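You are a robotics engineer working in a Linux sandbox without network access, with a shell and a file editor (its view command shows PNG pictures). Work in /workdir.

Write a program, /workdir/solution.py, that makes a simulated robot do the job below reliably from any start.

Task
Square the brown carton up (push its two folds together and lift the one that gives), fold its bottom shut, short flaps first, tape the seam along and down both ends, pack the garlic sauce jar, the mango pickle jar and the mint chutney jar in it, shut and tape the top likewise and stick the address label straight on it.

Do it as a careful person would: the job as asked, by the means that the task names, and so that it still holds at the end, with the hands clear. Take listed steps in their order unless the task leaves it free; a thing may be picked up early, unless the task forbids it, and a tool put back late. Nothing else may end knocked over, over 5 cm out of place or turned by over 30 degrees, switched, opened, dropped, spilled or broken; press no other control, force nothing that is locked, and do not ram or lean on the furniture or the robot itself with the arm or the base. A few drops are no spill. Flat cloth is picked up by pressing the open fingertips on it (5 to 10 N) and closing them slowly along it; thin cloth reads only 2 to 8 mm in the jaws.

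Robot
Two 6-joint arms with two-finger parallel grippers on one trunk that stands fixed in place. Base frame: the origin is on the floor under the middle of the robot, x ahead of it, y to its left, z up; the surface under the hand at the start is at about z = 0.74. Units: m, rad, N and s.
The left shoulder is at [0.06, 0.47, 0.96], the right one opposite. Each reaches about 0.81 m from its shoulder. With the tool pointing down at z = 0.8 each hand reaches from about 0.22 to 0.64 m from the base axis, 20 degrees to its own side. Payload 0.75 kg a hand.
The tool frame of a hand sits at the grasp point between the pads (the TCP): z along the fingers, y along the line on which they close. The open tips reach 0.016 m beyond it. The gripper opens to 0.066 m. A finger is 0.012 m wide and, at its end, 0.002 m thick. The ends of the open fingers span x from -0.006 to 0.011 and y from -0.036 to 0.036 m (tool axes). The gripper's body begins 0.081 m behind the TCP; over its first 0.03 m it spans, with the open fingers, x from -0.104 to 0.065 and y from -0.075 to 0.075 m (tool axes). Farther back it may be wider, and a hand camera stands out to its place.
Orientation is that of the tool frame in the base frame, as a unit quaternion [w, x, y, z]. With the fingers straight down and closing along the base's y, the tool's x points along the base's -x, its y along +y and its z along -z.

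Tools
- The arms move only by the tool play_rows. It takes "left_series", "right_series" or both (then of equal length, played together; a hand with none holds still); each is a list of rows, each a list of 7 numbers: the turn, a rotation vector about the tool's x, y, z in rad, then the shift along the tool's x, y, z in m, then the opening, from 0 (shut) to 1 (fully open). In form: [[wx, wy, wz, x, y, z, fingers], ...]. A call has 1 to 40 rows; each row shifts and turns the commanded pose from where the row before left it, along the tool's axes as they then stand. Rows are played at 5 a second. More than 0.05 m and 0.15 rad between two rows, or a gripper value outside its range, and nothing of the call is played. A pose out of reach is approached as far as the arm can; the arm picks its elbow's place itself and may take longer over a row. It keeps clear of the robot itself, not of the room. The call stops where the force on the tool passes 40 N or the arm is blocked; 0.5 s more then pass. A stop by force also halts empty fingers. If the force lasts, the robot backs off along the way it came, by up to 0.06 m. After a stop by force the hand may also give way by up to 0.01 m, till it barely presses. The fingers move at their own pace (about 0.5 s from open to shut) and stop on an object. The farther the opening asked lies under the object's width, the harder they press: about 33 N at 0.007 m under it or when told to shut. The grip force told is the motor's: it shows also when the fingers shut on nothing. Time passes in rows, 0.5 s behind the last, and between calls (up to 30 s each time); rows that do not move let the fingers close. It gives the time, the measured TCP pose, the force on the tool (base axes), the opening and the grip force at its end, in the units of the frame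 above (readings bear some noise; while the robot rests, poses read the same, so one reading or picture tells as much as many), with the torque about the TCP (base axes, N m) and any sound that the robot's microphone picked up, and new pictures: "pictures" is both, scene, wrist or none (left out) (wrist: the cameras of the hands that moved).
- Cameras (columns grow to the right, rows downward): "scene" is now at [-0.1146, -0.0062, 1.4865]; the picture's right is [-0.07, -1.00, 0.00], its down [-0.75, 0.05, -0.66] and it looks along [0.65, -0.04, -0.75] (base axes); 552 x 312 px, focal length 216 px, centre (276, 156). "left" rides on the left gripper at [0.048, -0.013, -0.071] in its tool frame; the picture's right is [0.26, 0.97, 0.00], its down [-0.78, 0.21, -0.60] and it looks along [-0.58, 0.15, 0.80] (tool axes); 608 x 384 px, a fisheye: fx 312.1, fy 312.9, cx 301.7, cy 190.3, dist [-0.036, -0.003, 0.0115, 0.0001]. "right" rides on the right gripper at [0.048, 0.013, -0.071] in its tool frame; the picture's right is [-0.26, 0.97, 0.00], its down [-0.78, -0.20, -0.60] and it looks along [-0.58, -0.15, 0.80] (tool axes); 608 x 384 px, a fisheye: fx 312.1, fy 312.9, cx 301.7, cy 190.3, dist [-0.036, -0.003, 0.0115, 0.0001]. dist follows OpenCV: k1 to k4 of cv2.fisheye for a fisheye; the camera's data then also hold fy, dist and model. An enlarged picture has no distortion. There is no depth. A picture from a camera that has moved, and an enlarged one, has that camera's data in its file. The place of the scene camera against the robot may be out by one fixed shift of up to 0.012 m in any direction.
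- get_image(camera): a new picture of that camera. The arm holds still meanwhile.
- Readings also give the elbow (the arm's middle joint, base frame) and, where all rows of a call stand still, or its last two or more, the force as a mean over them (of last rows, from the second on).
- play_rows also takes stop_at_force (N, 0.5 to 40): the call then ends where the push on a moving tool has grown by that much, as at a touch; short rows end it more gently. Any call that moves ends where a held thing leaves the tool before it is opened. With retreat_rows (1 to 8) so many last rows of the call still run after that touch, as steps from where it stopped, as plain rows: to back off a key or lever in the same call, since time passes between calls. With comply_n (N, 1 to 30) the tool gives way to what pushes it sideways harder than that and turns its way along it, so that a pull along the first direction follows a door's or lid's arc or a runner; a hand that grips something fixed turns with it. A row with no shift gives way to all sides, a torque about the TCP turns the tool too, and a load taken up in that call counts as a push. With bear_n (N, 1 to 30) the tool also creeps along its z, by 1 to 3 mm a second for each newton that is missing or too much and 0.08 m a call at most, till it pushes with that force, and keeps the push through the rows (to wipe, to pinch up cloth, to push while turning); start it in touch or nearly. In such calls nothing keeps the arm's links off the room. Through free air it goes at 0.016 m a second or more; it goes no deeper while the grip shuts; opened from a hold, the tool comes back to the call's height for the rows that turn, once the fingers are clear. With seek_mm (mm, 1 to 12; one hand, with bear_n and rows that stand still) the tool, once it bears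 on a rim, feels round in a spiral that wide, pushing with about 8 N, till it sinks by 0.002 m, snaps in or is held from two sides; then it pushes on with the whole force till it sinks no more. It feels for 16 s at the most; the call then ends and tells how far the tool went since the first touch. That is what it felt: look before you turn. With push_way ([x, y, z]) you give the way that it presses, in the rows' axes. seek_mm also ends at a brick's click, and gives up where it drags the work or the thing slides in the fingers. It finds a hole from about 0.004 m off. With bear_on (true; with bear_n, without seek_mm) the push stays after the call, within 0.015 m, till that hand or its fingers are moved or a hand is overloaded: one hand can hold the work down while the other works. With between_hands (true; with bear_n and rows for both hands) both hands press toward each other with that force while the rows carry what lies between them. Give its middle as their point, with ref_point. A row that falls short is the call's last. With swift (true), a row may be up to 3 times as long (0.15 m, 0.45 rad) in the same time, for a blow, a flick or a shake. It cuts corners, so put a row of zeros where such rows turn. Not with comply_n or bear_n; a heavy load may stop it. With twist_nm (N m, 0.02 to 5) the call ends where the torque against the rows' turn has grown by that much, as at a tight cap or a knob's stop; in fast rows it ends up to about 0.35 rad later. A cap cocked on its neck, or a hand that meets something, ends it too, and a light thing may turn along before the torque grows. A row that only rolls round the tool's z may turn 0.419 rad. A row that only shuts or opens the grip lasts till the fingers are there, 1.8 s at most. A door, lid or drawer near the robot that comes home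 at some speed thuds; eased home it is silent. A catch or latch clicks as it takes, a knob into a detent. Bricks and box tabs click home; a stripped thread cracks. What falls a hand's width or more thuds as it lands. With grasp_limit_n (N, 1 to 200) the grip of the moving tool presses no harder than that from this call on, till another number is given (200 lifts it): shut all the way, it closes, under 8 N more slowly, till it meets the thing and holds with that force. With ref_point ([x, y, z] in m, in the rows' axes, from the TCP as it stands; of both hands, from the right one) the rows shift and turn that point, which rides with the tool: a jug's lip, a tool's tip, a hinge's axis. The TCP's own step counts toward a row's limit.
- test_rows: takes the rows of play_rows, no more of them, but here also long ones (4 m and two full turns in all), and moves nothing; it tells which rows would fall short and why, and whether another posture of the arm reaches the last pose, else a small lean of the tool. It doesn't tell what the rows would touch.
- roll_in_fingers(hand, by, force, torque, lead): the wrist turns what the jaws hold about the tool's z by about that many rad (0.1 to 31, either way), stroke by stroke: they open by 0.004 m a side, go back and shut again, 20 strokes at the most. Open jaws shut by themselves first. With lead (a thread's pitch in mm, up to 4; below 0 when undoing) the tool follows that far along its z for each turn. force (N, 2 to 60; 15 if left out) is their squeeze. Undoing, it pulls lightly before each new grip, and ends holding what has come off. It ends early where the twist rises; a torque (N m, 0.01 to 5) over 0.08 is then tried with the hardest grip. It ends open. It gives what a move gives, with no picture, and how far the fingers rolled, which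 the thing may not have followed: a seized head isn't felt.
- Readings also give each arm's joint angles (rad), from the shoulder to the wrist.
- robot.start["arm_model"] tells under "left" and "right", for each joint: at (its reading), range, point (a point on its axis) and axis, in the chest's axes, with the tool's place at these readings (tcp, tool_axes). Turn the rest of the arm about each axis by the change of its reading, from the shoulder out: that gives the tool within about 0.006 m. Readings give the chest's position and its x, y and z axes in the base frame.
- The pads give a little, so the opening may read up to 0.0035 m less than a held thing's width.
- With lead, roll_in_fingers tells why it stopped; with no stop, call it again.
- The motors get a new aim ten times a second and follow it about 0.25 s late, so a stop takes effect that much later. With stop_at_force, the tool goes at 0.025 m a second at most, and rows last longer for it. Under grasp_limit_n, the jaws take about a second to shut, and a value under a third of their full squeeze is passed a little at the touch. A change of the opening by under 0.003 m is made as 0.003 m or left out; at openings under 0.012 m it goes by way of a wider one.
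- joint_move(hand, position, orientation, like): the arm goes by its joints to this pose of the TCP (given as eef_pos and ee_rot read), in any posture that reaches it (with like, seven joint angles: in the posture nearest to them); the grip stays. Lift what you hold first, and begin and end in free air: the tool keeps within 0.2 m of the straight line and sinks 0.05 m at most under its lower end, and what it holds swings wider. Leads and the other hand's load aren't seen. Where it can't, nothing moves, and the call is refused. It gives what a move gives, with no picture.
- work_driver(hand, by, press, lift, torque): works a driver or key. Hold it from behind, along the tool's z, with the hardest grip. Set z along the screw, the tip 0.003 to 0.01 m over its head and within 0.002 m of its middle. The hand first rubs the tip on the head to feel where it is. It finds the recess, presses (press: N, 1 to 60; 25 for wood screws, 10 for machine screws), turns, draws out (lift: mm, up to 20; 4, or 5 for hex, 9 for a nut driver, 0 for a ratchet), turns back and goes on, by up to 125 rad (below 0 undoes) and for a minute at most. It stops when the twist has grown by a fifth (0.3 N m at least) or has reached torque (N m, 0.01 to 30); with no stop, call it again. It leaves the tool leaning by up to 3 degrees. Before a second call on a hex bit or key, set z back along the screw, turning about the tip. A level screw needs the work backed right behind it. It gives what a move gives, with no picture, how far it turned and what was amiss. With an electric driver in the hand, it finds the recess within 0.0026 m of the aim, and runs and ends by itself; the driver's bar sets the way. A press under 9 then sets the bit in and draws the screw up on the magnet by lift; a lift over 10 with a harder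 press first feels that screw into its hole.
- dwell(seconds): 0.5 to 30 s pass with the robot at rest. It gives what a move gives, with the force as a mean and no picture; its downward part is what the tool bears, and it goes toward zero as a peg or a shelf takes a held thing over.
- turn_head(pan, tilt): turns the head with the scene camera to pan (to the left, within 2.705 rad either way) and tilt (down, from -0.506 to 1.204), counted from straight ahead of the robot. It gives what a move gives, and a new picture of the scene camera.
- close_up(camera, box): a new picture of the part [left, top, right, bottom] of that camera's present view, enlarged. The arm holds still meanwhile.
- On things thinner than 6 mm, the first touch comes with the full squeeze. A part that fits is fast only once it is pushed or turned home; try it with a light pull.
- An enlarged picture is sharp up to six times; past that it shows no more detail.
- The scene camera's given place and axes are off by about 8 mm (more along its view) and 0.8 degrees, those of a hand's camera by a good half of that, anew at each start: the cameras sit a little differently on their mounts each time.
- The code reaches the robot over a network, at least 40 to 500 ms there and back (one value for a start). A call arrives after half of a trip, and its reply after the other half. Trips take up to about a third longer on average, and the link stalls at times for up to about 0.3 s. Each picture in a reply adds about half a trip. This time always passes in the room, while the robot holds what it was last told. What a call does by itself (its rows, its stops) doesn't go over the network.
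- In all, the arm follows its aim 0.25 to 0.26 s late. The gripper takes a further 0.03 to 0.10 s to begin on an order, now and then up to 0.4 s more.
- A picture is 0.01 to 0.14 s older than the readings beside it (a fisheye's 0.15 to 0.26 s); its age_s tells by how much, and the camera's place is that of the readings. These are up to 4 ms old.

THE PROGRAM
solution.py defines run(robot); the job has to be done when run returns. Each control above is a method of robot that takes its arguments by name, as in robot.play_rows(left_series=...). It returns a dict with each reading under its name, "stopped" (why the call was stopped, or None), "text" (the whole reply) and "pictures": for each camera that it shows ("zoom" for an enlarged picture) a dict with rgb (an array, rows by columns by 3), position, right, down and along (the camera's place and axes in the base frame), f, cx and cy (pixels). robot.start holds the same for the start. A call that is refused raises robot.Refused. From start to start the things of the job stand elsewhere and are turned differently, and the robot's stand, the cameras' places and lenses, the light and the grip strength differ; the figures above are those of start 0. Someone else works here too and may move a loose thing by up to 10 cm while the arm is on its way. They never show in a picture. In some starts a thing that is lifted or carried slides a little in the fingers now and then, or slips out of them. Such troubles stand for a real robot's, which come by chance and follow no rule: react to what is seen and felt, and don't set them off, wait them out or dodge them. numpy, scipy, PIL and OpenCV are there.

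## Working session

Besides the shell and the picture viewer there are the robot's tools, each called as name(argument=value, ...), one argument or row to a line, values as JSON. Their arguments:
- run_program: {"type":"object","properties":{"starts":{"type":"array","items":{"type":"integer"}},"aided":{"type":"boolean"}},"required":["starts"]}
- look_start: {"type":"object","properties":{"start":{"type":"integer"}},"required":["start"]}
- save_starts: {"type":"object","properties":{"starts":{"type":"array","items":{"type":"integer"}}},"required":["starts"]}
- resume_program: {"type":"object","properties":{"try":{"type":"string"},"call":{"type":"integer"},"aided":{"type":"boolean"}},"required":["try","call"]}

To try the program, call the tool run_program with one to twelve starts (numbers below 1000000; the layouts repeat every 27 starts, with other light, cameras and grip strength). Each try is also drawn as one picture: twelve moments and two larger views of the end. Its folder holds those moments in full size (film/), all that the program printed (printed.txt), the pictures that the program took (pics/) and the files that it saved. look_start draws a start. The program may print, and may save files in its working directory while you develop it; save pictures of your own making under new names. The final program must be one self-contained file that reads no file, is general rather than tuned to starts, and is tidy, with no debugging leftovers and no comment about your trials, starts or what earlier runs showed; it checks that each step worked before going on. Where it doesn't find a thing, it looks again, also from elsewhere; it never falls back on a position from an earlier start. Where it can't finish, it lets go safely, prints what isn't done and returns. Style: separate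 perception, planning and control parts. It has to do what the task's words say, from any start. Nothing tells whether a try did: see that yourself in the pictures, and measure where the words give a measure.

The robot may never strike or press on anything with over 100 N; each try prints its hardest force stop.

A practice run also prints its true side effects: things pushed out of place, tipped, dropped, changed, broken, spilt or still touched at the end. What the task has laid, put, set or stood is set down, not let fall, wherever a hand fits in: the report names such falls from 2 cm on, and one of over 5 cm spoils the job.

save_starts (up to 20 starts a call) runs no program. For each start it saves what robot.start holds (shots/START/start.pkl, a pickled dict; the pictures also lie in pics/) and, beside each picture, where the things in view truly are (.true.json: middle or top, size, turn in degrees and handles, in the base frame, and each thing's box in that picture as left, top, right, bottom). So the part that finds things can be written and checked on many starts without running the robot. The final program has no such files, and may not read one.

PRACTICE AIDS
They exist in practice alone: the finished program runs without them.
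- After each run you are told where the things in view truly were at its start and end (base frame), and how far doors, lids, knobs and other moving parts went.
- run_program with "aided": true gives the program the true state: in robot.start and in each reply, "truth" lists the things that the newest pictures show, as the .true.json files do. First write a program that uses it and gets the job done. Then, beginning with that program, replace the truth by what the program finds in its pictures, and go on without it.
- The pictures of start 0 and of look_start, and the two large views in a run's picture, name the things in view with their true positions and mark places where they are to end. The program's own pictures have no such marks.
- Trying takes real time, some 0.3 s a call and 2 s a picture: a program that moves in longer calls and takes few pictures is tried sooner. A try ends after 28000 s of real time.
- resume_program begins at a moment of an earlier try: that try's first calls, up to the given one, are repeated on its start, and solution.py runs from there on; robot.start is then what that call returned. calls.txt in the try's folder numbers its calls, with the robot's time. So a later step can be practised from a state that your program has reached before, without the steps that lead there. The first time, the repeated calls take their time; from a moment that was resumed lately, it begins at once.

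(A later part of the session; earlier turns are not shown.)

```bash
cd /workdir; cat src/c_space.py src/d_plan.py
```

```text
from a_geometry import *

# ======================================================================
# Planning: free space
# ======================================================================

TABLE = 0.74


class Block:
    """A box that the arms keep clear of."""

    def __init__(self, T, size):
        self.T, self.half = T, np.asarray(size, float) / 2

    def distance(self, points):
        d = np.abs((points - self.T[:3, 3]) @ self.T[:3, :3]) - self.half
        return np.linalg.norm(np.maximum(d, 0), axis=1) + np.minimum(d.max(axis=1), 0)


def standing(middle, yaw, size):
    """A block that stands on the table."""
    return Block(pose([middle[0], middle[1], TABLE + size[2] / 2], rot(Z, yaw)), size)


PLATFORM = Block(pose([-0.125, 0, 0.7], np.eye(3)), [0.6, 1.24, 0.28])
TABLE_TOP = Block(pose([0.7, 0, TABLE - 0.1], np.eye(3)), [1.1, 3.0, 0.2])

FINGER_BALLS = np.array([[0.0, 0.001, 0.010, 0.006], [0.0, 0.005, -0.006, 0.011], [0.0, 0.017, -0.064, 0.016]]
                        + [[s * x, y, z, 0.012] for s in (-1, 1) for x, y, z in ((0.009, 0.012, -0.027), (0.016, 0.017, -0.05))])
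HAND_BALLS = np.array([[0, y, -0.088, 0.021] for y in (-0.057, -0.028, 0, 0.028, 0.057)]
                      + [[0.052, y, -0.081, 0.013] for y in (-0.013, 0.013)]
                      + [[-0.05, 0, -0.122, 0.02], [-0.083, 0, -0.114, 0.028],
                         [-0.008, 0, -0.118, 0.03], [0, 0, -0.16, 0.035], [0, 0, -0.2, 0.04]])
FINGERS = 2 * len(FINGER_BALLS)


def hand_balls(T, opening, load=None):
    """Balls (x, y, z, radius) that fill a hand at this pose, the fingers first, and what it holds."""
    finger = FINGER_BALLS + [0, opening * JAW / 2, 0, 0]
    balls = np.vstack([finger, finger * [1, -1, 1, 1], HAND_BALLS] + ([] if load is None else [load]))
    return np.column_stack([apply(T, balls[:, :3]), balls[:, 3]])


def arm_balls(hand, q, opening, load=None):
    elbow, wrist, T = links(hand, q)
    t = np.linspace(0, 1, 7)[:, None]
    line = np.vstack([wrist + t[1:] * (elbow - wrist), elbow + t[1:5] * (SHOULDER[hand] - elbow)])
    return np.vstack([hand_balls(T, opening, load), np.column_stack([line, np.full(len(line), 0.038)])])


def room_gap(balls, blocks):
    return min((float((b.distance(balls[:, :3]) - balls[:, 3]).min()) for b in blocks), default=1.0)


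def ball_gap(a, b):
    return float((np.linalg.norm(a[:, None, :3] - b[:, :3], axis=2) - a[:, 3:] - b[:, 3]).min())


def own_gap(hand, balls):
    """How far a hand and its load are from the platform and from the foot and upper part of their own arm."""
    foot = np.array([[*(SHOULDER[hand] - k * Z), r] for k, r in ((0, 0.06), (0.07, 0.08))])
    return min(room_gap(balls, [PLATFORM]), ball_gap(balls[:-10], np.vstack([foot, balls[-3:]])))


def ease(hand, q):
    """How far a posture is from the arm's limits, in rad: joint ends, full stretch and a straight wrist."""
    return min((q - JOINT_LOW).min(), (JOINT_HIGH - q).min(), (q[2] - 0.42) * 0.7, abs(q[4]) * 0.7)


def joint_paths(hand, poses):
    """The unbroken joint paths through a list of poses, one for each way of the wrist."""
    found = []
    for q in postures(hand, poses[0]):
        path = [q]
        for T in poses[1:]:
            q = inverse(hand, T, path[-1])
            if q is None or np.abs(q - path[-1]).max() > 1.2:
                break
            path.append(q)
        if len(path) == len(poses) and all(within_limits(q) for q in path):
            found.append(path)
    return found


def between(a, b, step=0.08):
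    n = int(np.abs((b - a) * [1.5, 1.5, 1, 0.6, 0.6, 0.4]).max() / step) + 2
    return [a + (b - a) * t for t in np.linspace(0, 1, n)]


def find_route(start, goal, gap, wanted=0.03):
    """Joint angles to pass on the way to a goal so that gap(q) stays near what is wanted or what the ends allow."""
    ends = [(q, min(gap(q), wanted)) for q in (start, goal)]

    def free(a, b):
        for q in between(a, b):
            needed = min(wanted, *(g + 0.03 * np.abs(q - e).max() for e, g in ends)) - 0.004
            if gap(q) < needed:
                return False
        return True

    if free(start, goal):
        return [goal]
    rng = np.random.default_rng(0)
    trees = [[[start]], [[goal]]]
    for turn in range(600):
        grown, other = trees[turn % 2], trees[1 - turn % 2]
        mix = rng.uniform()
        q = start * mix + goal * (1 - mix) + [0, -0.3, -0.1, 0, 0, 0] + rng.normal(size=6) * (0.2 + turn / 600)
        q = np.clip(q, JOINT_LOW + 0.1, JOINT_HIGH - 0.1)
        branch = min(grown, key=lambda b: np.abs(b[-1] - q).sum() + 0.5 * len(b))
        if gap(q) < wanted or not free(branch[-1], q):
            continue
        grown.append(branch + [q])
        for rest in sorted(other, key=lambda b: np.abs(b[-1] - q).sum() + 0.5 * len(b))[:2]:
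            if free(q, rest[-1]):
                route = grown[-1] + rest[::-1]
                return (route if turn % 2 == 0 else route[::-1])[1:]
    raise Trouble("there is no free way for the arm")
from c_space import *

# ======================================================================
# Planning: the carton and the tape gun
# ======================================================================

HINGE_LONG, HINGE_SHORT, CARD = 0.21, 0.14, 0.0037
HALF = np.array([HINGE_LONG / 2 + CARD, HINGE_SHORT / 2 + CARD, 0.0505])
FLAP, SLOT = 0.0705, 0.003
FAR, RIGHT, NEAR, LEFT = range(4)
OUTWARD = (Y, X, -Y, -X)
OPEN, AJAR, SHUT = (0, 0, 0, 0), (45, 88, 45, 88), (90, 90, 90, 90)


class Carton:
    """The carton's pose, the angle between its walls and the fold angles of its flaps, by side.

    Its frame lies in the middle of its walls, x along it to the right. The upper flaps are those at +z."""

    def __init__(self, K, lower=OPEN, upper=OPEN, square=90.0):
        self.K, self.lower, self.upper, self.square = K, lower, upper, square

    def but(self, **changes):
        return Carton(**{**vars(self), **changes})

    def panels(self):
        """Poses and half sizes of the four walls, the lower flaps and the upper flaps."""
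        e = HINGE_SHORT / 2 * heading(-self.square)
        corners = [-e - X * HINGE_LONG / 2, -e + X * HINGE_LONG / 2, e + X * HINGE_LONG / 2, e - X * HINGE_LONG / 2]
        poses, halves = np.tile(np.eye(4), (12, 1, 1)), np.zeros((12, 3))
        for i in range(4):
            a, b = corners[i], corners[(i + 1) % 4]
            length = np.linalg.norm(b - a)
            along = (b - a) / length
            out = np.array([-along[1], along[0], 0])
            middle, height = (a + b) / 2 + out * CARD / 2, HALF[2] - CARD * (i % 2)
            poses[i, :3], halves[i] = np.column_stack([along, out, Z, middle]), [length / 2, CARD / 2, height]
            for k, end, angles in ((4, -1, self.lower), (8, 1, self.upper)):
                t = np.radians(angles[i])
                up, face = end * Z * np.cos(t) - out * np.sin(t), out * np.cos(t) + end * Z * np.sin(t)
                poses[k + i, :3] = np.column_stack([along * end, face, up, middle + end * height * Z + up * FLAP / 2])
                halves[k + i] = [length / 2 - SLOT, CARD / 2, FLAP / 2]
        return self.K @ poses, halves

    def ends(self):
        """How far the flaps stand out below and above the walls."""
        return [FLAP * np.cos(np.radians(min(angles))) + CARD / 2 * (min(angles) > 10) for angles in (self.lower, self.upper)]

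    def block(self):
        """One block round all of it."""
        below, above = self.ends()
        return Block(self.K @ pose([0, 0, (above - below) / 2], np.eye(3)), 2 * HALF + [0, 0, above + below])

    def blocks(self):
        """A block for the walls and the lower flaps, and one for each upper flap that stands up."""
        poses, halves = self.panels()
        return [self.but(upper=SHUT).block()] + [Block(T, 2 * h) for T, h, a in zip(poses[8:], halves[8:], self.upper) if a < 80]

    def resting_height(self):
        """How high its middle is when it rests on the table with its present axes."""
        (below, above), up = self.ends(), self.K[2, :3]
        return TABLE + np.abs(up[:2]) @ HALF[:2] + max(up[2] * (HALF[2] + below), -up[2] * (HALF[2] + above))

    def placed(self, middle, yaw, roll=0.0):
        """The carton at rest at this place, rolled about its length from standing."""
        carton = self.but(K=pose([middle[0], middle[1], 0], rot(Z, yaw) @ rot(X, roll)))
        carton.K[2, 3] = carton.resting_height()
        return carton

    def turned_over(self):
        """The same carton, told from its other end."""
        lower, upper = ([a[NEAR], a[RIGHT], a[FAR], a[LEFT]] for a in (self.upper, self.lower))
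        return Carton(self.K @ pose([0, 0, 0], rot(X, 180)), lower, upper, 180 - self.square)

    def yaw(self):
        return yaw_of(self.K[:3, 0])

    def path_to(self, goal, roll=0.0):
        """The carton's states as it is slid to a goal or, with a roll about its length, lifted, rolled and set down."""
        start, yaw = self.K, (goal.yaw() - self.yaw() + 180) % 360 - 180
        path = []
        for t in np.linspace(0, 1, int(max(abs(roll) / 15, abs(yaw) / 12, 1)) + 2):
            state = self.but(K=pose(start[:3, 3] * (1 - t) + goal.K[:3, 3] * t, rot(Z, yaw * t) @ start[:3, :3] @ rot(X, roll * t)))
            if roll:
                state.K[2, 3] = max(state.resting_height() + 0.02, TABLE + 0.13)
            path.append(state)
        return [self] + path + [goal] if roll else path


# The gun's frame lies in its middle: x from the handle to the nose, z from its side plate to its roll.
ROLLER, ROLLER_RADIUS = np.array([0.1415, -0.0505, 0.0]), 0.012
GUN_BALLS = np.array([[0.035 + 0.03 * np.cos(t), 0.008 + 0.03 * np.sin(t), 0, 0.031] for t in np.radians(np.arange(0, 360, 60))]
                     + [[0.1415, -0.0505, z, 0.014] for z in (-0.016, 0.016)] + [[0.105, -0.035, z, 0.02] for z in (-0.012, 0.012)]
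                     + [[x, -0.017, 0, 0.018] for x in (-0.05, -0.08, -0.11, -0.14)])


def gun_grip(flip, slant=26.0):
    """The tool's pose in the gun's frame when it holds the handle."""
    return pose([-0.04, -0.017, -0.007], axes(lean(X, slant), y=flip * Y))


def held_balls(grip, balls):
    return np.column_stack([apply(np.linalg.inv(grip), balls[:, :3]), balls[:, 3]])


# ======================================================================
# Planning: the hands' ways
# ======================================================================

class Way:
    """A joint path for one hand and how good it is: 1 with room and ease to spare, under 0 if it cannot be taken."""

    def __init__(self, hand, poses, path, opening, load, merit, note):
        self.hand, self.poses, self.path, self.merit, self.note = hand, poses, path, merit, note
        self.grips = list(np.broadcast_to(opening, len(poses)))
        self.balls = [arm_balls(hand, q, g, load) for q, g in zip(path, self.grips)]


def find_ways(hand, choices, opening, blocks, work=None, load=None):
    """Ways for (poses, cost, note) choices, the best first. work holds, for each pose, blocks that only fingers and load may touch."""
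    ways = []
    for poses, cost, note in choices:
        for path in joint_paths(hand, poses):
            merit = min(min(ease(hand, q) for q in path) / 0.25, 1.0)
            if merit < 0:
                continue
            way = Way(hand, poses, path, opening, load, merit, note)
            gaps = [room_gap(np.vstack(way.balls), blocks)] + [own_gap(hand, b) for b in way.balls]
            for i, balls in enumerate(way.balls):
                gaps.append(0.01 + room_gap(balls[FINGERS:FINGERS + len(HAND_BALLS)], [TABLE_TOP] + (work[i] if work else [])))
            way.merit = min(merit, min(gaps) / 0.03)
            if way.merit > 0:
                way.merit -= cost
                ways.append(way)
    return best_first(ways)


def best_first(ways):
    return sorted(ways, key=lambda w: -w.merit)


def pair_ways(lefts, rights, most=12):
    """The best two ways that keep the arms apart when they are taken in step."""
    best = None
    for a, b in itertools.product(lefts[:most], rights[:most]):
        merit = min(a.merit, b.merit) + 0.2 * max(a.merit, b.merit)
        if best is None or merit > best[0]:
            gap = min(ball_gap(p, q) for p, q in zip(a.balls, b.balls))
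            merit += min(gap / 0.03 - 1, 0)
            if gap > 0 and (best is None or merit > best[0]):
                best = (merit, a, b)
    if best is None:
        raise Trouble("the hands find no way round the carton")
    return best[1:]


def way_beside(ways, balls):
    """The best of these ways that keeps clear of the other arm's balls."""
    for way in ways:
        way.merit += min(ball_gap(np.vstack(way.balls), balls) / 0.03 - 1, 0)
    ways = [way for way in best_first(ways) if ball_gap(np.vstack(way.balls), balls) > 0.005]
    if not ways:
        raise Trouble("the hands are in each other's way")
    return ways[0]


def on_end_wall(carton, side, spot, R, gap):
    normal = side * carton.K[:3, 0]
    return put([0, 0, TIP], apply(carton.K, [side * HALF[0], *spot]) + normal * (gap + 0.006 * abs(R[:, 0] @ normal)), R)


def squeeze_steps(path):
    """The carton's state, the fingertips' distance from it and the share of the way done, as the hands come, carry and leave."""
    states = [path[0]] * 2 + path + [path[-1]] * 2
    return list(zip(states, [0.03, 0.01] + [0.0] * len(path) + [0.01, 0.03], np.clip((np.arange(len(states)) - 2) / (len(path) - 1), 0, 1)))


def plan_slide(path, blocks):
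    """Ways for sliding the standing carton between the open hands, which press on its end walls."""
    steps, ways = squeeze_steps(path), []
    for hand, side in zip(HANDS, (-1, 1)):
        choices = []
        for first, last, flip in itertools.product((25, 40, 55, 70), (25, 40, 55, 70), (1, -1)):
            poses = [on_end_wall(c, side, (0, 0.02), axes(lean(-side * c.K[:3, 0], first + (last - first) * t), y=flip * c.K[:3, 1]), gap)
                     for c, gap, t in steps]
            poses = [shifted(poses[0], 0.03 * Z)] + poses[1:-1] + [shifted(poses[-1], 0.03 * Z)]
            choices.append((poses, 0.002 * (140 - first - last + abs(first - last)), (first, last, flip)))
        ways.append(find_ways(hand, choices, 1.0, blocks, [c.blocks() for c, _, _ in steps]))
    return pair_ways(*ways)


def plan_pinch(path, side, end, blocks):
    """Ways for carrying the carton by the long flap on one side (+1 far, -1 near) at one end (+1 upper, -1 lower)."""
    ways = []
    for hand in HANDS:
        choices = []
        for slant, flip, aside in itertools.product(range(-45, 46, 15), (1, -1), (0, 0.04)):
            R = axes(rot(Y, slant) @ (-end * Z), y=flip * Y)
            G = put([0, 0, TIP], [-aside * np.sign(R[0, 2]), side * (HALF[1] - CARD / 2), end * (HALF[2] + FLAP - 0.032)], R)
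            back = shifted(G, end * 0.06 * Z)
            choices.append(([path[0].K @ back] + [c.K @ G for c in path] + [path[-1].K @ back], 0.003 * abs(slant) + 3 * aside, (slant, flip, aside)))
        ways += find_ways(hand, choices, 1.0, blocks, [[c.block()] for c in [path[0]] + path + [path[-1]]])
    return best_first(ways)


class Lid:
    """Hand poses for work on the upper end of the standing carton. Its frame lies in the middle of the rim."""

    # The tape's track: the roller's place along and over the lid, the handle's rise, and the push along and upward.
    STROKE = ((0.155, 0.03, 105, 0, 0), (0.135, -0.04, 112, 0, 0), (0.1207, -0.04, 112, -7, 0), (0.1207, 0.0, 108, -7, 0),
              (0.1207, 0.018, 100, -1, 0), (0.1, 0.024, 90, 0, 0), (0.1, 0.014, 85, 0, -10), (0.04, 0.014, 72, 0, -10),
              (-0.03, 0.014, 55, 0, -9), (-0.085, 0.014, 42, 0, -8),
              (-0.106, 0.014, 38, 0, -7), (-0.118, 0.018, 36, 0, 0), (-0.127, 0.002, 35, 0, 0), (-0.1207, -0.004, 35, 6, 0),
              (-0.1207, -0.044, 35, 6, 0), (-0.125, -0.04, 48, 0, 0), (-0.16, 0.04, 55, 0, 0))
    TACKED, CROSSED = 8, 10

    def __init__(self, carton, half_turn=False):
        self.carton = carton.but(K=carton.K @ pose([0, 0, 0], rot(Z, 180 * half_turn)))
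        self.T = self.carton.K @ pose(HALF[2] * Z, np.eye(3))

    def blocks(self, angles):
        return self.carton.but(upper=angles).blocks()

    @staticmethod
    def on_flap(side, angle, radius):
        """A point on the outer face of a flap that is folded by this angle, and the face's normal."""
        out, t = OUTWARD[side], np.radians(angle)
        hinge = out * (HALF[1 - side % 2] - CARD / 2) - Z * CARD * (side % 2)
        normal = out * np.cos(t) + Z * np.sin(t)
        return hinge + radius * (Z * np.cos(t) - out * np.sin(t)) + normal * CARD / 2, normal

    def touch(self, point, normal, R, finger=0.0):
        return self.T @ put([0, finger, TIP], point + normal * 0.006 * abs(R[:, 0] @ normal), R)

    def fold(self, side, angles, flip, radius=0.052):
        """Fingertips that lead a flap through these angles, always nearly square to it, from a pose clear of it."""
        out, poses = OUTWARD[side], []
        for angle, gap in [(angles[0], 0.04)] + [(a, 0.0) for a in angles]:
            point, normal = self.on_flap(side, angle, radius)
            poses.append(self.touch(point + gap * normal, normal, axes(lean(-out, np.interp(angle, [0, 60, 90], [78, 30, 15])), x=flip * out)))
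        return poses

    def hook(self, flip, rise):
        """Poses, openings and flap angles as one finger holds the right flap down and the other starts the far flap over it."""
        keys = [((0.064, 0.028, 0.1), (0.09, 0.122), 14, 0), ((0.064, 0.028, 0.03), (0.09, 0.052), 14, 0),
                ((0.064, 0.028, -0.008), (0.09, 0.014), 14, 0), ((0.064, 0.026, -0.009), (0.072, 0.031), 14, 0),
                ((0.064, 0.016, -0.011), (0.053, 0.03), 8, 25), ((0.064, 0.006, -0.013), (0.031, 0.027), 0, 48),
                ((0.064, 0.014, -0.003), (0.06, 0.036), 0, 20), ((0.066, 0.012, 0.02), (0.068, 0.05), 0, 20), ((0.075, 0.008, 0.11), (0.064, 0.14), 0, 20)]
        poses, grips = [], []
        for inner, outer, yaw, _ in keys:
            z = lean(-heading(yaw), 90 - rise)
            span = np.r_[0, np.subtract(outer, inner[1:])]
            span[0] = -(span @ z) / z[0]
            gap = min(np.linalg.norm(span), JAW)
            poses.append(self.T @ put([0, -flip * gap / 2, TIP], inner, axes(z, y=flip * span)))
            grips.append(gap / JAW)
        return poses, grips, [key[3] for key in keys]

    def shut(self, flip, rise, yaw):
        """Poses and flap angles as the shut fingers, coming from the right, lead the far flap down and leave it."""
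        R = axes(lean(-heading(yaw), 90 - rise), y=flip * rot(Z, yaw) @ Y)
        poses, angles = [], (25, 25, 40, 55, 70, 85, 100, 55)
        for angle, gap in zip(angles, (0.04, 0.012, 0, 0, 0, 0, 0, 0.05)):
            point, normal = self.on_flap(FAR, angle, 0.054)
            poses.append(self.touch(point + gap * normal + X * 0.012 * (angle / 90) ** 2, normal, R))
        return poses, angles

    def holds(self, spots, turns, above):
        """Choices of open fingertips over and on the lid, leaning this many degrees round from its length."""
        choices = []
        for (x, y), turn, slant, flip in itertools.product(spots, turns, (20, 30, 40, 50), (1, -1)):
            R = axes(lean(heading(turn), slant), y=flip * heading(turn + 90))
            choices.append(([self.touch(np.array([x, y, CARD / 2 + h]), Z, R) for h in (above, 0.0)], 0.005 * slant, (x, y, turn, slant, flip)))
        return choices

    def stroke(self, grip):
        """Poses of the hand that leads the gun up the right wall, over the lid and down the left wall, and the roller's pushes."""
        poses, pushes = [], []
        for x, z, rise, along, up in self.STROKE:
            gun = put(ROLLER, [x, 0, z], rot(Y, rise) @ np.column_stack([X, Z, -Y]))
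            poses.append(self.T @ gun @ grip)
            pushes.append(self.T[:3, :3] @ [along, 0, up])
        return poses, pushes


def plan_taping(carton, grips, blocks):
    """The gun hand's way, and the other hand's ways for holding the flaps shut at first and the carton still at last."""
    lid = Lid(carton)
    strokes = [way for i, grip in enumerate(grips) for way in find_ways(
        "right", [(lid.stroke(grip)[0], 0, i)], 0.33, blocks, [lid.blocks(SHUT)] * len(lid.STROKE), held_balls(grip, GUN_BALLS))]
    if not strokes:
        raise Trouble("the gun cannot be led over the carton")
    stroke, flat = best_first(strokes)[0], [lid.blocks(SHUT)] * 2
    first = [(p, cost + 0.01 * abs(note[2]), note) for p, cost, note in lid.holds([(-0.035, 0), (-0.06, 0)], (-15, 0, 15), 0.09)]
    last = lid.holds([(x, y) for x in (-0.04, 0.0, 0.04) for y in (0, 0.03)], (-90, -60, -30), 0.05)
    return (stroke, way_beside(find_ways("left", first, 1.0, blocks, flat), np.vstack(stroke.balls[:lid.TACKED])),
            way_beside(find_ways("left", last, 1.0, blocks, flat), np.vstack(stroke.balls[lid.CROSSED - 1:])))
```

```bash
cd /workdir; cat src/e_see.py src/f_job.py dev.py solution.py fake.py last.sh film.sh
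```

```text
from d_plan import *

# ======================================================================
# Perception: pictures
# ======================================================================


class View:
    """A picture and the camera that took it. Colours are told by their tint: log red/green and green/blue against the table's."""

    def __init__(self, picture, T=None, table_tint=None):
        self.rgb = np.asarray(picture["rgb"])
        self.given = pose(picture["position"], Rotation.from_matrix(
            np.column_stack([picture["right"], picture["down"], picture["along"]])).as_matrix())
        self.T = self.given if T is None else T
        self.f = np.array([picture["f"], picture.get("fy") or picture["f"]])
        self.centre = np.array([picture["cx"], picture["cy"]]) - 0.5
        self.dist = picture["dist"] if picture.get("model") == "fisheye" else None
        self.log = np.log(cv2.GaussianBlur(self.rgb.astype(np.float32), (0, 0), 0.7) + 6)
        ratios = self.log[..., :2] - self.log[..., 1:]
        if table_tint is None:
            lit = ratios[(self.log[..., 1] > 4.2) & (ratios[..., 1] > -0.05)]
            table_tint = np.median(lit[lit[:, 0] <= np.percentile(lit[:, 0], 12)], axis=0)
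        self.table_tint = table_tint
        self.tint = ratios - table_tint
        self.brown = np.clip((self.tint.sum(axis=2) - 0.03) / 0.49, 0, 1)

    def _bend(self, t):
        k, s = self.dist, t * t
        return 1 + s * (k[0] + s * (k[1] + s * (k[2] + s * k[3])))

    def project(self, points, T=None):
        T = self.T if T is None else T
        p = (np.asarray(points, float) - T[:3, 3]) @ T[:3, :3]
        if self.dist is None:
            return self.centre + self.f * p[..., :2] / np.maximum(p[..., 2:], 1e-3)
        r = np.linalg.norm(p[..., :2], axis=-1, keepdims=True) + 1e-12
        t = np.arctan2(r, p[..., 2:])
        return self.centre + self.f * p[..., :2] * t * self._bend(np.minimum(t, 1.5)) / r

    def rays(self, pixels):
        v = (np.asarray(pixels, float) - self.centre) / self.f
        z = np.ones_like(v[..., :1])
        if self.dist is not None:
            t = d = np.linalg.norm(v, axis=-1, keepdims=True) + 1e-12
            for _ in range(6):
                t = d / self._bend(t)
            v, z = v / d * np.sin(t), np.cos(t)
        return np.concatenate([v, z], -1) @ self.T[:3, :3].T

    def on_level(self, pixels, height):
        v = self.rays(pixels)
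        return self.T[:3, 3] + v * (height - self.T[2, 3]) / np.minimum(v[..., 2:], -1e-3)

    def inside(self, pixels, margin=2):
        return ((pixels >= margin) & (pixels < np.array(self.rgb.shape[1::-1]) - 1 - margin)).all(axis=-1)

    def sample(self, image, pixels):
        grid = pixels.astype(np.float32)
        return cv2.remap(image, grid[..., 0], grid[..., 1], cv2.INTER_LINEAR, borderMode=cv2.BORDER_CONSTANT)


# ======================================================================
# Perception: fitting the carton's panels to pictures
# ======================================================================

def edge_samples(halves, step=0.012):
    """Points on the edges of boxes: the box, the point and the edge's direction in its axes."""
    owner, points, ways = [], [], []
    for i, half in enumerate(halves):
        for axis, s, t in itertools.product(range(3), (-1, 1), (-1, 1)):
            n = int(2 * half[axis] / step)
            if n:
                p = np.tile(half * np.roll([0, s, t], axis), (n, 1))
                p[:, axis] = half[axis] * (2 * (np.arange(n) + 0.5) / n - 1)
                owner += [i] * n
                points.append(p)
                ways.append(np.tile(np.eye(3)[axis], (n, 1)))
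    return np.array(owner), np.vstack(points), np.vstack(ways)


def placed(poses, owner, points):
    return np.einsum("nij,nj->ni", poses[owner, :3, :3], points) + poses[owner, :3, 3]


def first_hits(origin, rays, poses, halves):
    """How far each ray goes till it meets a box (infinite if it meets none), and which."""
    start = np.einsum("bji,bj->bi", poses[:, :3, :3], origin - poses[:, :3, 3])[:, None]
    way = rays @ poses[:, :3, :3] + 1e-12
    a, b = (-halves[:, None] - start) / way, (halves[:, None] - start) / way
    near, far = np.minimum(a, b).max(axis=2), np.maximum(a, b).min(axis=2)
    near = np.where((near <= far) & (near > 0), near, np.inf)
    return near.min(axis=0), near.argmin(axis=0)


def match_outline(view, poses, halves, samples, reach):
    """Points on the model's outline, the picture's normals there, and where brown ends along them."""
    owner, points, ways = samples
    world = placed(poses, owner, points)
    pixels = view.project(world)
    tangent = view.project(placed(poses, owner, points + 0.001 * ways)) - pixels
    normal = tangent[:, ::-1] * [1, -1] / (np.linalg.norm(tangent, axis=1, keepdims=True) + 1e-9)
    solid = [np.isfinite(first_hits(view.T[:3, 3], view.rays(pixels + k * normal), poses, halves)[0]) for k in (-0.3, 0.3, -4, 4)]
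    keep = (solid[0] != solid[1]) & (solid[0] == solid[2]) & (solid[1] == solid[3]) & view.inside(pixels)
    normal *= np.where(solid[0], 1, -1)[:, None]
    keep = np.flatnonzero(keep)
    if not len(keep):
        return keep, np.zeros((0, 2)), np.zeros(0), 0
    steps = np.arange(-reach - 4, reach + 5)
    line = pixels[keep, None] + steps[:, None] * normal[keep, None]
    brown, light = view.sample(view.brown, line), view.sample(view.log[..., 1], line)
    seen = view.inside(line)
    fall = brown[:, 2:-6] + brown[:, 3:-5] - brown[:, 5:-3] - brown[:, 6:-2]
    good = (brown[:, :-8] > 0.7) & (brown[:, 8:] < 0.5) & (light[:, 8:] > light[:, :-8] - 0.6) & (light[:, 8:] > 3.9)
    score = fall * (good & seen[:, :-8] & seen[:, 8:]) * (1 - 0.5 * np.abs(steps[4:-4]) / reach)
    best, row = np.clip(score.argmax(axis=1), 1, 2 * reach - 1), np.arange(len(keep))
    before, peak, after = (fall[row, best + k] for k in (-1, 0, 1))
    offset = best - reach + np.clip((after - before) / (2 * np.maximum(2 * peak - before - after, 1e-3)), -1, 1)
    found = score[row, best] > 0.3
    return keep[found], normal[keep[found]], ((pixels[keep] * normal[keep]).sum(axis=1) + offset)[found], len(keep)


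def gauss_newton(misfit, x, rounds=3):
    """Lessen misfit(x), which gives errors that may hold outliers and errors that are sure, both in standard deviations."""
    for _ in range(rounds):
        loose, sure = misfit(x)
        errors = np.r_[loose, sure]
        slopes = np.column_stack([(np.concatenate(misfit(x + d)) - errors) / 1e-3 for d in np.eye(len(x)) * 1e-3])
        weight = np.r_[1 / (1 + (loose / 2) ** 2), np.ones(len(sure))]
        normal = slopes.T @ (slopes * weight[:, None])
        x = x - np.linalg.solve(normal, slopes.T @ (weight * errors))
    return x, normal


def fit_outline(views, build, count, reaches):
    """Fit count numbers, each about 0 +- 1, so that build's panels and camera poses match the views. Also the share that matches."""
    x = np.zeros(count)
    samples = edge_samples(build(x)[1])
    for reach in reaches:
        poses, halves, cameras = build(x)
        matches = []
        for view, T in zip(views, cameras):
            view.T = T
            matches.append(match_outline(view, poses, halves, samples, reach))

        def misfit(x):
            poses, _, cameras = build(x)
            errors = [(view.project(placed(poses, samples[0][i], samples[1][i]), T) * normal).sum(axis=1) - goal
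                      for view, T, (i, normal, goal, _) in zip(views, cameras, matches)]
            return np.concatenate(errors) / max(reach / 4, 0.7), x

        x, normal = gauss_newton(misfit, x)
    for view, T in zip(views, build(x)[2]):
        view.T = T
    return x, normal, misfit(x)[0] * max(reach / 4, 0.7), matches


def nudged(T, x):
    """A pose shifted by the first three numbers and turned about its origin by the last three."""
    return pose(T[:3, 3] + x[:3], rot_exp(x[3:6]) @ T[:3, :3])


def lying_flat(middle, yaw, square=2.0):
    """The pose of the carton when it lies on its front wall."""
    return pose([middle[0], middle[1], TABLE + CARD + HINGE_SHORT / 2 * np.sin(np.radians(square))], rot(Z, yaw) @ rot(X, -90))
from b_control import *
from d_plan import *

# ======================================================================
# The job
# ======================================================================

HOME = {"left": pose([0.25, 0.42, 1.08], axes(lean(X, 10), x=-X)), "right": pose([0.25, -0.42, 1.08], axes(lean(X, 10), x=-X))}
OTHER = {"left": "right", "right": "left"}


class Worker:
    """Moves the hands about the table without touching what is known to be on it."""

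    def __init__(self, arms, table):
        self.arms, self.table = arms, table
        self.load = {h: None for h in HANDS}

    def balls(self, hand, q=None, opening=None):
        arm = self.arms.arm[hand]
        return arm_balls(hand, arm.aim if q is None else q, arm.opening if opening is None else opening, self.load[hand])

    def go(self, left=None, right=None, grips=None):
        """Bring the arms to these joint angles by free ways, together where that is safe."""
        goals = {h: q for h, q in zip(HANDS, (left, right)) if q is not None}
        grips = {h: (grips or {}).get(h, self.arms.arm[h].opening) for h in HANDS}
        wide = {h: max(grips[h], self.arms.arm[h].opening) for h in HANDS}
        blocks = self.table.blocks() + [self.table.carton.block(), TABLE_TOP]
        for order in itertools.permutations(goals):
            where, routes = {h: self.arms.arm[h].aim for h in HANDS}, {}
            try:
                for h in order:
                    other = self.balls(OTHER[h], where[OTHER[h]], wide[OTHER[h]])

                    def gap(q):
                        balls = self.balls(h, q, wide[h])
                        return min(room_gap(balls, blocks), own_gap(h, balls), ball_gap(balls, other))

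                    routes[h] = find_route(where[h], goals[h], gap)
                    where[h] = goals[h]
                break
            except Trouble:
                routes = None
        if routes is None:
            raise Trouble("there is no free way for the arms")
        swept = [np.vstack([self.balls(h, q, wide[h]) for a, b in zip([self.arms.arm[h].aim] + r, r) for q in between(a, b, 0.2)])
                 for h, r in routes.items()]
        turns = [routes] if len(routes) == 2 and ball_gap(*swept) > 0.02 else [{h: r} for h, r in routes.items()]
        for turn in turns:
            if not self.arms.swing(**turn, grips=grips):
                raise Trouble("an arm was stopped on its way")

    def home(self, *hands):
        self.go(**{h: postures(h, HOME[h])[0] for h in hands or HANDS})


class Job(Worker):
    """The steps of the job."""

    def slide(self, middle, yaw):
        """Slide the standing carton to a place between both hands."""
        arms, carton = self.arms, self.table.carton
        path = carton.path_to(carton.placed(middle, yaw))
        ways = plan_slide(path, self.table.blocks())
        arms.note("slide", *ways)
        self.go(*[way.path[0] for way in ways], grips=dict.fromkeys(HANDS, 1.0))
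        pushes = np.array([c.K[:3, 0] * 5.0 * (gap == 0) for c, gap, _ in squeeze_steps(path)])
        left, right = (arms.bearing(way.hand, way.poses, side * pushes) for way, side in zip(ways, (1, -1)))
        arms.trace(left[1:], right[1:], speed=0.07)
        self.table.carton = path[-1]
        self.home()
        self.table.find_carton()

    def take_gun(self, flip):
        arms, grip = self.arms, gun_grip(flip)
        T = self.table.gun @ grip
        way = find_ways("right", [([shifted(T, 0.1 * Z), T], 0, None)], 0.75, self.table.blocks(but="gun"))[0]
        self.go(right=way.path[0], grips={"right": 0.75})
        arms.move(right=shifted(T, 0.025 * Z))
        arms.settle("right")
        arms.move(right=T, speed=0.05)
        arms.grip(right=0.0)
        self.table.gun_lifted = True
        arms.move(right=way.poses[0], speed=0.1)
        self.gun_grip = self.table.find_gun_grip(grip)
        self.load["right"] = held_balls(self.gun_grip, GUN_BALLS)

    def return_gun(self):
        arms, T = self.arms, self.table.gun @ self.table.find_gun_grip(self.gun_grip)
        way = find_ways("right", [([shifted(T, 0.1 * Z), T], 0, None)], 0.33, self.table.blocks())[0]
        self.go(right=way.path[0])
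        arms.trace(right=[shifted(T, 0.02 * Z), shifted(T, -0.002 * Z)], speed=0.06)
        arms.grip(right=0.75)
        self.load["right"], self.table.gun_lifted = None, False
        arms.move(right=way.poses[0], speed=0.1)

    def hold_lid(self, way, force):
        self.go(left=way.path[0], grips={"left": 1.0})
        self.arms.settle("left")
        self.arms.trace(left=[way.poses[1]] + self.arms.bearing("left", way.poses[1:], -force * Z), speed=0.05)

    def leave_lid(self, way):
        self.arms.trace(left=way.poses[::-1], speed=0.06)

    def tape(self):
        """Lay one strip from the right wall over the seam to the left wall."""
        arms, table = self.arms, self.table
        flips = (1, -1)
        stroke = plan_taping(table.carton, [gun_grip(flip, 30) for flip in flips], table.blocks(but="gun"))[0]
        self.take_gun(flips[stroke.note])
        stroke, first, last = plan_taping(table.carton, [self.gun_grip], table.blocks())
        arms.note("tape", stroke, first, last)
        lid = Lid(table.carton)
        self.go(right=stroke.path[0])
        self.hold_lid(first, 20.0)
        table.carton = table.carton.but(upper=SHUT)
        self.gun_grip = table.find_gun_grip(self.gun_grip)
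        poses = arms.bearing("right", *lid.stroke(self.gun_grip), apply(np.linalg.inv(self.gun_grip), ROLLER))
        arms.roll(lid, self.gun_grip, poses, 1, lid.TACKED)
        self.leave_lid(first)
        self.home("left")
        arms.roll(lid, self.gun_grip, poses, lid.TACKED, lid.CROSSED)
        self.hold_lid(last, 20.0)
        arms.roll(lid, self.gun_grip, poses, lid.CROSSED, None)
        self.leave_lid(last)
        self.home("left")
        self.return_gun()
        self.home("right")
import sys,time,pickle
sys.path.insert(0,'/workdir/src')
from b_control import *
from lib import project,ray,hit
np.set_printoptions(precision=4,suppress=True,linewidth=170)
class Dev(Arms):
    def __init__(s,robot,state=None):
        s.heard=[];s.truth={};s.scene=robot.start.get('pictures',{}).get('scene');s.take(robot.start);s.ncall=0
        if state is None: Arms.__init__(s,robot)
        else:
            s.robot=robot;s.halted=None;d=pickle.load(open(state,'rb'));s.arm=d['arm'];s.scene=d['scene'];s.truth={**d['truth'],**s.truth};s.mem=d.get('mem')
            for h in HANDS:
                if not hasattr(s.arm[h],'zero'):s.arm[h].zero=np.zeros(6)
    def take(s,r):
        for t in r.get('truth') or []: s.truth[t['name']]=t
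        Arms.take(s,{'text':'',**r})
        ex=[l for l in r.get('text','').split('\n') if l and not l.startswith(('time_s','left_','right_','chest','head pan','stops so far','left joints','right joints','stopped','truth','picture','Picture'))]
< truncated 151 characters > in ex][:3])
        return r
    def save(s,name,/,**mem):
        pickle.dump(dict(arm=s.arm,scene={k:v for k,v in s.scene.items() if k!='rgb'},truth=s.truth,mem=mem),open(name+'.pkl','wb'));print('saved',name,'t',s.reading['time_s'])
    def play(s,paths,**kw):
        ok=Arms.play(s,paths,**kw)
        if not ok:print('HALTED',s.halted[:150])
        return ok
    def zoom(s,P,half=0.25):
        c=s.scene;u,v=project(c,P);w=half*c['f']/np.linalg.norm(np.asarray(P)-c['position']);h=w*312/552
        return s.take(s.robot.close_up(camera='scene',box=[float(max(0,u-w)),float(max(0,v-h)),float(min(552,u+w)),float(min(312,v+h))]))
    def pic(s,cam): return s.take(s.robot.get_image(camera=cam))['pictures'][cam]
    def sq(s):
        for t in s.reading.get('truth') or []:
            if t['name'] in('brown carton left wall','brown carton right wall'):return t['now']
            if t['name']=='brown carton back wall':return 180-t['now']
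        return -1
    def st(s,tag='',hands=HANDS):
        T=s.reading.get('truth') or []
        D={''.join(w[0] for w in t['name'].split()[2:4]):t['now'] for t in T if 'now' in t and 'flap' in t['name']}
        c=[t for t in T if t['name']=='brown carton']
        print(tag,'sq=%g'%s.sq(),' '.join('%s=%g'%(k,v) for k,v in sorted(D.items()) if abs(v)>1),*['C%s y%g t%g'%(t['centre'],t['yaw'],t['tilt']) for t in c],*['%s e%s F%s'%(h[0],np.round(s.miss(h)*1e3).astype(int),np.round(s.reading[h+'_wrist_force']).astype(int)) for h in hands])
    def cframe(s):
        c=s.truth['brown carton'];C=np.array(c['centre']);C[2]=0.74;u=heading(c['yaw']);return C,u,np.cross(Z,u)
    def goto(s,left=None,right=None,grips=None):
        return s.swing(**{h:[postures(h,T)[0]] for h,T in zip(HANDS,(left,right)) if T is not None},grips=grips)
def campose(h,pos,tgt,near=None):
    m=1 if h=='right' else -1
    Rt=np.column_stack([unit([-0.26*m,0.97,0]),unit([-0.78,-0.2*m,-0.6]),unit([-0.58,-0.15*m,0.8])])
    al=unit(np.asarray(tgt)-pos);best=None
    for k in range(0,360,10):
        dn=rot(al,k)@unit(np.cross(al,[0.3,0.9,0.1]));Rw=np.column_stack([np.cross(dn,al),dn,al])
        U,_,V=np.linalg.svd(Rw@Rt.T);T=put([0.048,0.013*m,-0.071],pos,U@V)
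        for q in postures(h,T)[:1]:
            if within_limits(q,0.1):
                c=T[2,2]+0.1*abs(q[5])+0.1*abs(q[3])
                if best is None or c<best[0]:best=(c,T)
def best_posture(h,poses):
    best=None
    for q0 in postures(h,poses[0]):
        q=q0;m=9
        for T in poses:
            q=inverse(h,T,q)
            if q is None:m=-9;break
            m=min(m,(q-JOINT_LOW).min(),(JOINT_HIGH-q).min(),abs(q[4])-0.1)
        if best is None or m>best[0]:best=(m,q0)
    return best
def gunpose(p,s,psi):
    t=np.radians(psi);gg=-(np.cos(t)*s+np.sin(t)*Z);ll=-np.sin(t)*s+np.cos(t)*Z
    return put(ROLLER,p,np.column_stack([gg,ll,np.cross(gg,ll)]))

def wzoom(b,h,P,half):
    c=b.pic(h);u,v=project(c,P);w=max(40,half*c['f']/np.linalg.norm(np.asarray(P)-c['position']));hh=w*0.7
    return b.robot.close_up(camera=h,box=[float(max(0,u-w)),float(max(0,v-hh)),float(min(608,u+w)),float(min(384,v+hh))])
def gunfit(t,guess):
    c=np.array(t['centre']);h=np.array(t['handles'][0])-c
    def f(v):
        R=rot_exp(v)@guess[:3,:3]
        return np.r_[(R@[-0.094,-0.017,0]-h)*1e3,np.degrees(np.arccos(R[2,2]))-t['tilt'],((yaw_of(R[:,0])-t['yaw']+180)%360-180)*np.hypot(*R[:2,0])]
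    r=least_squares(f,np.zeros(3)+1e-3);return pose(c,rot_exp(r.x)@guess[:3,:3])
from f_job import *
class TrueTable:
    def __init__(s,b,carton=None):s.b=b;s.carton=carton;s.gun_lifted=False;s.gun=pose([0.477,-0.486,0.767],rot(Z,16));s.fake=type(b.robot).__name__=='Fake';s.skip=()
    def named(s,but=None):
        return {k:Block(pose(t['centre'],rot(Z,t['yaw'])),t['size']) for k,t in s.b.truth.items() if 'size' in t and 'centre' in t and 'brown' not in k and 'address' not in k and 'towel' not in k and k not in s.skip and not(but and but in k) and not('gun' in k and s.gun_lifted)}
    def blocks(s,but=None):return list(s.named(but).values())
    def find_carton(s):
        s.b.zoom(s.carton.K[:3,3],0.22)
        if not s.fake:
            K=upright(s.b,True);y=yaw_of(K[:3,0]);y+=180*round((s.carton.yaw()-y)/180);print('carton moved by',((K[:3,3]-s.carton.K[:3,3])*1e3).round(),'%.1f'%(y-s.carton.yaw()));s.carton=s.carton.placed(K[:3,3],y);s.b.st('   ',[])
    def find_gun_grip(s,H):
        b=s.b;b.zoom(b.pose('right')[:3,3],0.25)
        if s.fake:return H
        G=gunfit(b.truth['red tape gun'],b.pose('right')@np.linalg.inv(H));H=np.linalg.inv(G)@b.pose('right')
        print('H',H[:3,3],H[:3,2],H[:3,1],'beta %.1f'%np.degrees(np.arctan2(H[0,2],-H[2,2])));return H
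def _note(s,tag,*ways):print(tag,[(w.note,round(float(w.merit),2)) for w in ways])
def _roll(b,lid,H,poses,i0,i1):
    for i in list(range(len(poses)))[i0:i1]:
        b.heard=[];b.verbose=False;b.trace(right=[poses[i]],speed=0.04);G=np.linalg.inv(lid.T)@b.pose('right')@np.linalg.inv(H);line='%d read %s'%(i,(apply(G,ROLLER)*1e3).round())
        if i in getattr(b,'shots',()):b.zoom(lid.T[:3,3],0.22)
        else:b.take(b.robot.get_image(camera='scene')) if getattr(b,'every',0) else 0
        if any(t['name']=='red tape gun' for t in b.reading['truth']) and type(b.robot).__name__!='Fake':
            G=gunfit(b.truth['red tape gun'],b.pose('right')@np.linalg.inv(H));Hn=np.linalg.inv(G)@b.pose('right');line+=' true %s beta %.1f'%((apply(np.linalg.inv(lid.T)@G,ROLLER)*1e3).round(),np.degrees(np.arctan2(Hn[0,2],-Hn[2,2])))
        c=b.truth['brown carton'];print(line,'t6 %.2f'%(b.reading['right_torque']@b.pose('right')[:3,2]),b.gap('right'),b.heard,c['centre'][:2],c['yaw']);b.verbose=True
Dev.note=_note;Dev.roll=_roll
def carton_pose(b,quiet=False):
    """Fit the tube's pose to whatever parts the newest truth lists."""
    L={t['name'][13:]:t for t in b.reading['truth'] if t['name'].startswith('brown carton') and 'inside' not in t['name']}
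    th=np.radians(b.sq());e=np.array([np.cos(th),-np.sin(th),0])*0.07
    mid={'':np.array([0,0.0018,0])-e,'front':np.array([0,0.0018,0])-e,'back':e-[0,0.0018,0],'left':np.array([-0.1068,0,0]),'right':np.array([0.1068,0,0])}
    M=[];P=[]
    for n,t in L.items():
        w=n.split()
        if not w or w[1]=='wall':M.append(mid[w[0] if w else '']);P.append(t['centre'])
        else:M.append(mid[w[0]]+Z*0.0505*(1 if w[1]=='top' else -1));P.append(t['pivot'])
    M=np.array(M);P=np.array(P);U,S,V=np.linalg.svd((P-P.mean(0)).T@(M-M.mean(0)));R=U@np.diag([1,1,np.linalg.det(U@V)])@V
    K=pose(P.mean(0)-R@M.mean(0),R)
    if not quiet:print('K',K[:3,3],'yaw %.1f'%yaw_of(K[:3,0]),'z',K[:3,2],'n',len(M),'res %.4f'%np.abs(apply(K,M)-P).max())
    return K
def explain(way,tab):
    names=list(tab.named())
    print(way.hand,way.note,'merit %.2f'%way.merit)
    for q,balls in zip(way.path,way.balls):
        g={n.split()[-2][:5]:room_gap(balls,[bl]) for n,bl in zip(names,tab.blocks())};g['own']=own_gap(way.hand,balls);g['table']=room_gap(balls[FINGERS:],[TABLE_TOP])
        print('   ',q.round(2),'ease %.2f'%ease(way.hand,q),{k:round(float(v),3) for k,v in g.items() if v<0.04})
from e_see import *
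def draw(v,poses,halves,scale=1,col=(0,0,255)):
    im=cv2.resize(v.rgb,None,fx=scale,fy=scale,interpolation=cv2.INTER_CUBIC).copy();o,p,w=edge_samples(halves,0.004);W=placed(poses,o,p);d=W-v.T[:3,3];n=np.linalg.norm(d,axis=1)
    vis=first_hits(v.T[:3,3],d/n[:,None],poses,halves)[0]>n-0.001
    for x,y in ((v.project(W[vis])+0.5)*scale-0.5).round().astype(int):
        if 0<=x<im.shape[1] and 0<=y<im.shape[0]:im[y,x]=col
    return im
def show(ims,cols,name='/workdir/tmp/m.png'):
    H=max(i.shape[0] for i in ims);W=max(i.shape[1] for i in ims);ims=[np.pad(i,((0,H-i.shape[0]),(0,W-i.shape[1]),(0,0))) for i in ims];ims+=[ims[0]*0]*(-len(ims)%cols)
    cv2.imwrite(name,np.vstack([np.hstack(ims[i:i+cols]) for i in range(0,len(ims),cols)])[...,::-1])
def truth_of(n):
    import json
    th={}
    for c in('left','right','scene'):
        for t in json.load(open(f'/workdir/shots/{n}/pics/000_{c}.true.json'))['things']:th[t['name']]=t
    return th

ZERO0={'left':np.radians([-0.1,-0.3,0.3,-0.4,0.1,-2.0]),'right':np.radians([-1.7,-0.6,0.5,4.6,-0.2,-1.8])}
def cal0(b):
    for h in HANDS:b.set_zero(h,ZERO0[h])
def flap_tip(K,end,i,alpha,r,tilt,ysign=1,off=0.0):
    """open fingertips on the outer face of a flap folded by alpha"""
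    out=K[:3,:3]@[Y,X,-Y,-X][i];up=end*K[:3,2];t=np.radians(alpha)
    hinge=K[:3,3]+up*(HALF[2]-CARD*(i%2))+out*(HALF[1-i%2]-CARD/2)
    d=up*np.cos(t)-out*np.sin(t);n=out*np.cos(t)+up*np.sin(t)
    R=axes(lean(-out,tilt),x=ysign*out)
    return put([0,0,TIP],hinge+d*r+n*(CARD/2+0.006*abs(R[:,0]@n)+off),R)

def upright(b,quiet=False):
    K=carton_pose(b,quiet);y=yaw_of(K[:3,0]);return pose(K[:3,3],rot(Z,y))
def best(ways,what=''):
    print(what,[(x.note,round(float(x.merit),2)) for x in ways[:4]]);return ways[0]
class Taper:
    def __init__(s,b,K,H,top=0.913):
        s.b=b;s.K=K;s.H=H;s.s=-K[:3,0];s.c=np.r_[K[:2,3],top];s.seen=set(b.truth);s.fake=type(b.robot).__name__=='Fake'
    def __call__(s,a,up,psi,side=0):return gunpose(s.c+a*s.s+up*Z+side*np.cross(Z,s.s),s.s,psi)@s.H
    def rep(s,t,z=True,at=0.0,half=0.2):
        b=s.b
        if z:b.zoom(s.c+at*s.s,half)
        b.st(t)
        for k,v in b.truth.items():
            if k not in s.seen:print('NEW',v);s.seen.add(k)
        G=b.pose('right')@np.linalg.inv(s.H);p=apply(G,ROLLER)-s.c
        print('     read roller s %.4f r %.4f up %.4f psi %.1f'%(p@s.s,p@np.cross(Z,s.s),p[2],np.degrees(np.arctan2(-G[2,0],-G[:3,0]@s.s))),end=' ')
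        if z and not s.fake and any(t['name']=='red tape gun' for t in b.reading['truth']):
            G=gunfit(b.truth['red tape gun'],G);p=apply(G,ROLLER)-s.c;Hn=np.linalg.inv(G)@b.pose('right')
            print('true s %.4f r %.4f up %.4f'%(p@s.s,p@np.cross(Z,s.s),p[2]),'beta %.1f'%np.degrees(np.arctan2(Hn[0,2],-Hn[2,2])),end='')
        print()
import sys
sys.path.insert(0,'/workdir')
from dev import *
def run(robot):
    b=Dev(robot,'/workdir/runs/055_start0/longs.pkl');tab=TrueTable(b,Carton(None,OPEN,AJAR).placed((0.419,-0.0817),-95.9));j=Job(b,tab)
    b.shots=(2,7,9,14)
    j.slide((0.41,-0.11),-42)
    b.save('slid',carton=tab.carton)
    j.tape()
    tab.find_carton()
    b.save('taped',carton=tab.carton)
"""Kinematic dry run of solution.py: python3 fake.py START [state.pkl]"""
import sys,pickle,json,runpy,os
sys.path.insert(0,'/workdir')
from dev import *
class Fake:
    class Refused(Exception):pass
    def __init__(s,n,state=None):
        s.start=pickle.load(open(f'/workdir/shots/{n}/start.pkl','rb'));s.pics=s.start['pictures'];s.t=0;s.calls=0
        th={}
        for c in('left','right','scene'):
            for t in json.load(open(f'/workdir/shots/{n}/pics/000_{c}.true.json'))['things']:th[t['name']]=t
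        s.truth=list(th.values());s.start['truth']=s.truth
        s.q={h:np.array(s.start[h+'_joint angles'])[[0,1,3,4,5,6]] for h in HANDS};s.g={h:1 for h in HANDS}
        s.T={h:forward(h,s.q[h]) for h in HANDS};s.way={h:np.zeros(6) for h in HANDS};s.m=dict(s.q)
        if state:
            d=pickle.load(open(state,'rb'));s.truth=list(d['truth'].values());s.start['truth']=s.truth
            for h in HANDS:
                a=d['arm'][h];s.T[h]=a.command;s.q[h]=inverse(h,a.command,a.aim);s.g[h]=a.opening;s.m[h]=a.aim-getattr(a,'zero',0)
            s.start={**s.start,**s.reply()}
    def reply(s,**k):
        r=dict(time_s=round(s.t,1),stopped=None,text='',pictures={},truth=s.truth);s.calls+=1
        for h in HANDS:
            T=forward(h,s.m[h]);x,y,z,w=Rotation.from_matrix(T[:3,:3]).as_quat()
            r.update({h+'_eef_pos':list(T[:3,3]),h+'_ee_rot':[w,x,y,z],h+'_wrist_force':[0,0,0],h+'_torque':[0,0,0],h+'_finger_gap':s.g[h]*JAW,h+'_grasp_force':0,h+'_joint angles':list(np.insert(s.m[h],2,0))})
        r.update(k);return r
    def play_rows(s,left_series=None,right_series=None,**k):
        for h,rows in zip(HANDS,(left_series,right_series)):
            for r in rows or []:
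                assert len(rows)<=40 and np.linalg.norm(r[:3])<=0.15 and np.linalg.norm(r[3:6])<=0.05 and 0<=r[6]<=1,r
                s.T[h]=s.T[h]@pose(r[3:6],rot_exp(r[:3]));q=inverse(h,s.T[h],s.q[h])
                assert within_limits(q,0),(h,q)
                if np.abs(q-s.q[h]).max()>0.6:print('JUMP',h,s.q[h],q)
                s.q[h]=q;s.g[h]=r[6];sag,band=joint_lag(h,q);s.m[h]=np.clip(s.m[h],q+sag-band,q+sag+band)
        s.t+=0.2*len(left_series or right_series)+0.7
        return s.reply()
    def joint_move(s,hand,position,orientation,like=None):
        w,x,y,z=orientation;s.T[hand]=pose(position,Rotation.from_quat([x,y,z,w]).as_matrix());s.q[hand]=inverse(hand,s.T[hand],np.array(like)[[0,1,3,4,5,6]]);s.t+=0.9;return s.reply()
    def dwell(s,seconds):s.t+=seconds;return s.reply()
    def get_image(s,camera):
        c=dict(s.pics[camera])
        if camera!='scene':
            T0=forward(camera,np.array(pickle.load(open('/workdir/shots/0/start.pkl','rb'))[camera+'_joint angles'])[[0,1,3,4,5,6]]);c=dict(pickle.load(open('/workdir/shots/0/start.pkl','rb'))['pictures'][camera]);D=forward(camera,s.m[camera])@np.linalg.inv(T0)
            c['position']=apply(D,c['position'])
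            for k in('right','down','along'):c[k]=D[:3,:3]@c[k]
        return dict(pictures={camera:c},text='')
    def close_up(s,camera,box):
        assert box[0]<box[2] and box[1]<box[3],box
        return dict(pictures={'zoom':s.get_image(camera)['pictures'][camera]},text='')
    def turn_head(s,pan,tilt):return s.reply(pictures={'scene':s.pics['scene']})
if __name__=='__main__':
    f=Fake(int(sys.argv[1]),sys.argv[2] if len(sys.argv)>2 else None);os.chdir('/workdir/tmp')
    runpy.run_path('/workdir/solution.py')['run'](f);print('dry run ok: t=%.0f calls=%d'%(f.t,f.calls))
#!/bin/bash
# last.sh cols scale [pattern] : montage of the newest run's pictures
d=$(ls -d /workdir/runs/* | sort | tail -1)
rm -f /workdir/tmp/m.png; python3 /workdir/mont.py $1 $2 $(ls $d/pics/*.png | grep -v /000_ | grep -E "${3:-.}")
#!/bin/bash
# film.sh [x0 y0 x1 y1 fractions] : crop of the twelve moments of the newest run
d=${D:-$(ls -d /workdir/runs/* | sort | tail -1)}
python3 - "$d" "$@" <<'P'
import sys,glob
from PIL import Image,ImageDraw
d=sys.argv[1];f=[float(v) for v in sys.argv[2:]] or [0.27,0.15,0.77,0.72]
fs=sorted(glob.glob(d+'/film/*.png'));ims=[Image.open(x).convert('RGB') for x in fs];W,H=ims[0].size
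ims=[i.crop((int(f[0]*W),int(f[1]*H),int(f[2]*W),int(f[3]*H))) for i in ims];w=330;h=int(ims[0].height*w/ims[0].width)
M=Image.new('RGB',(w*4,h*3))
for k,i in enumerate(ims):
    i=i.resize((w,h),Image.LANCZOS);ImageDraw.Draw(i).text((3,3),fs[k].split('/')[-1][:-4],fill=(255,255,0));M.paste(i,(k%4*w,k//4*h))
M.save('/workdir/tmp/m.png');print(W,H)
P
tail -1 $d/calls.txt
```

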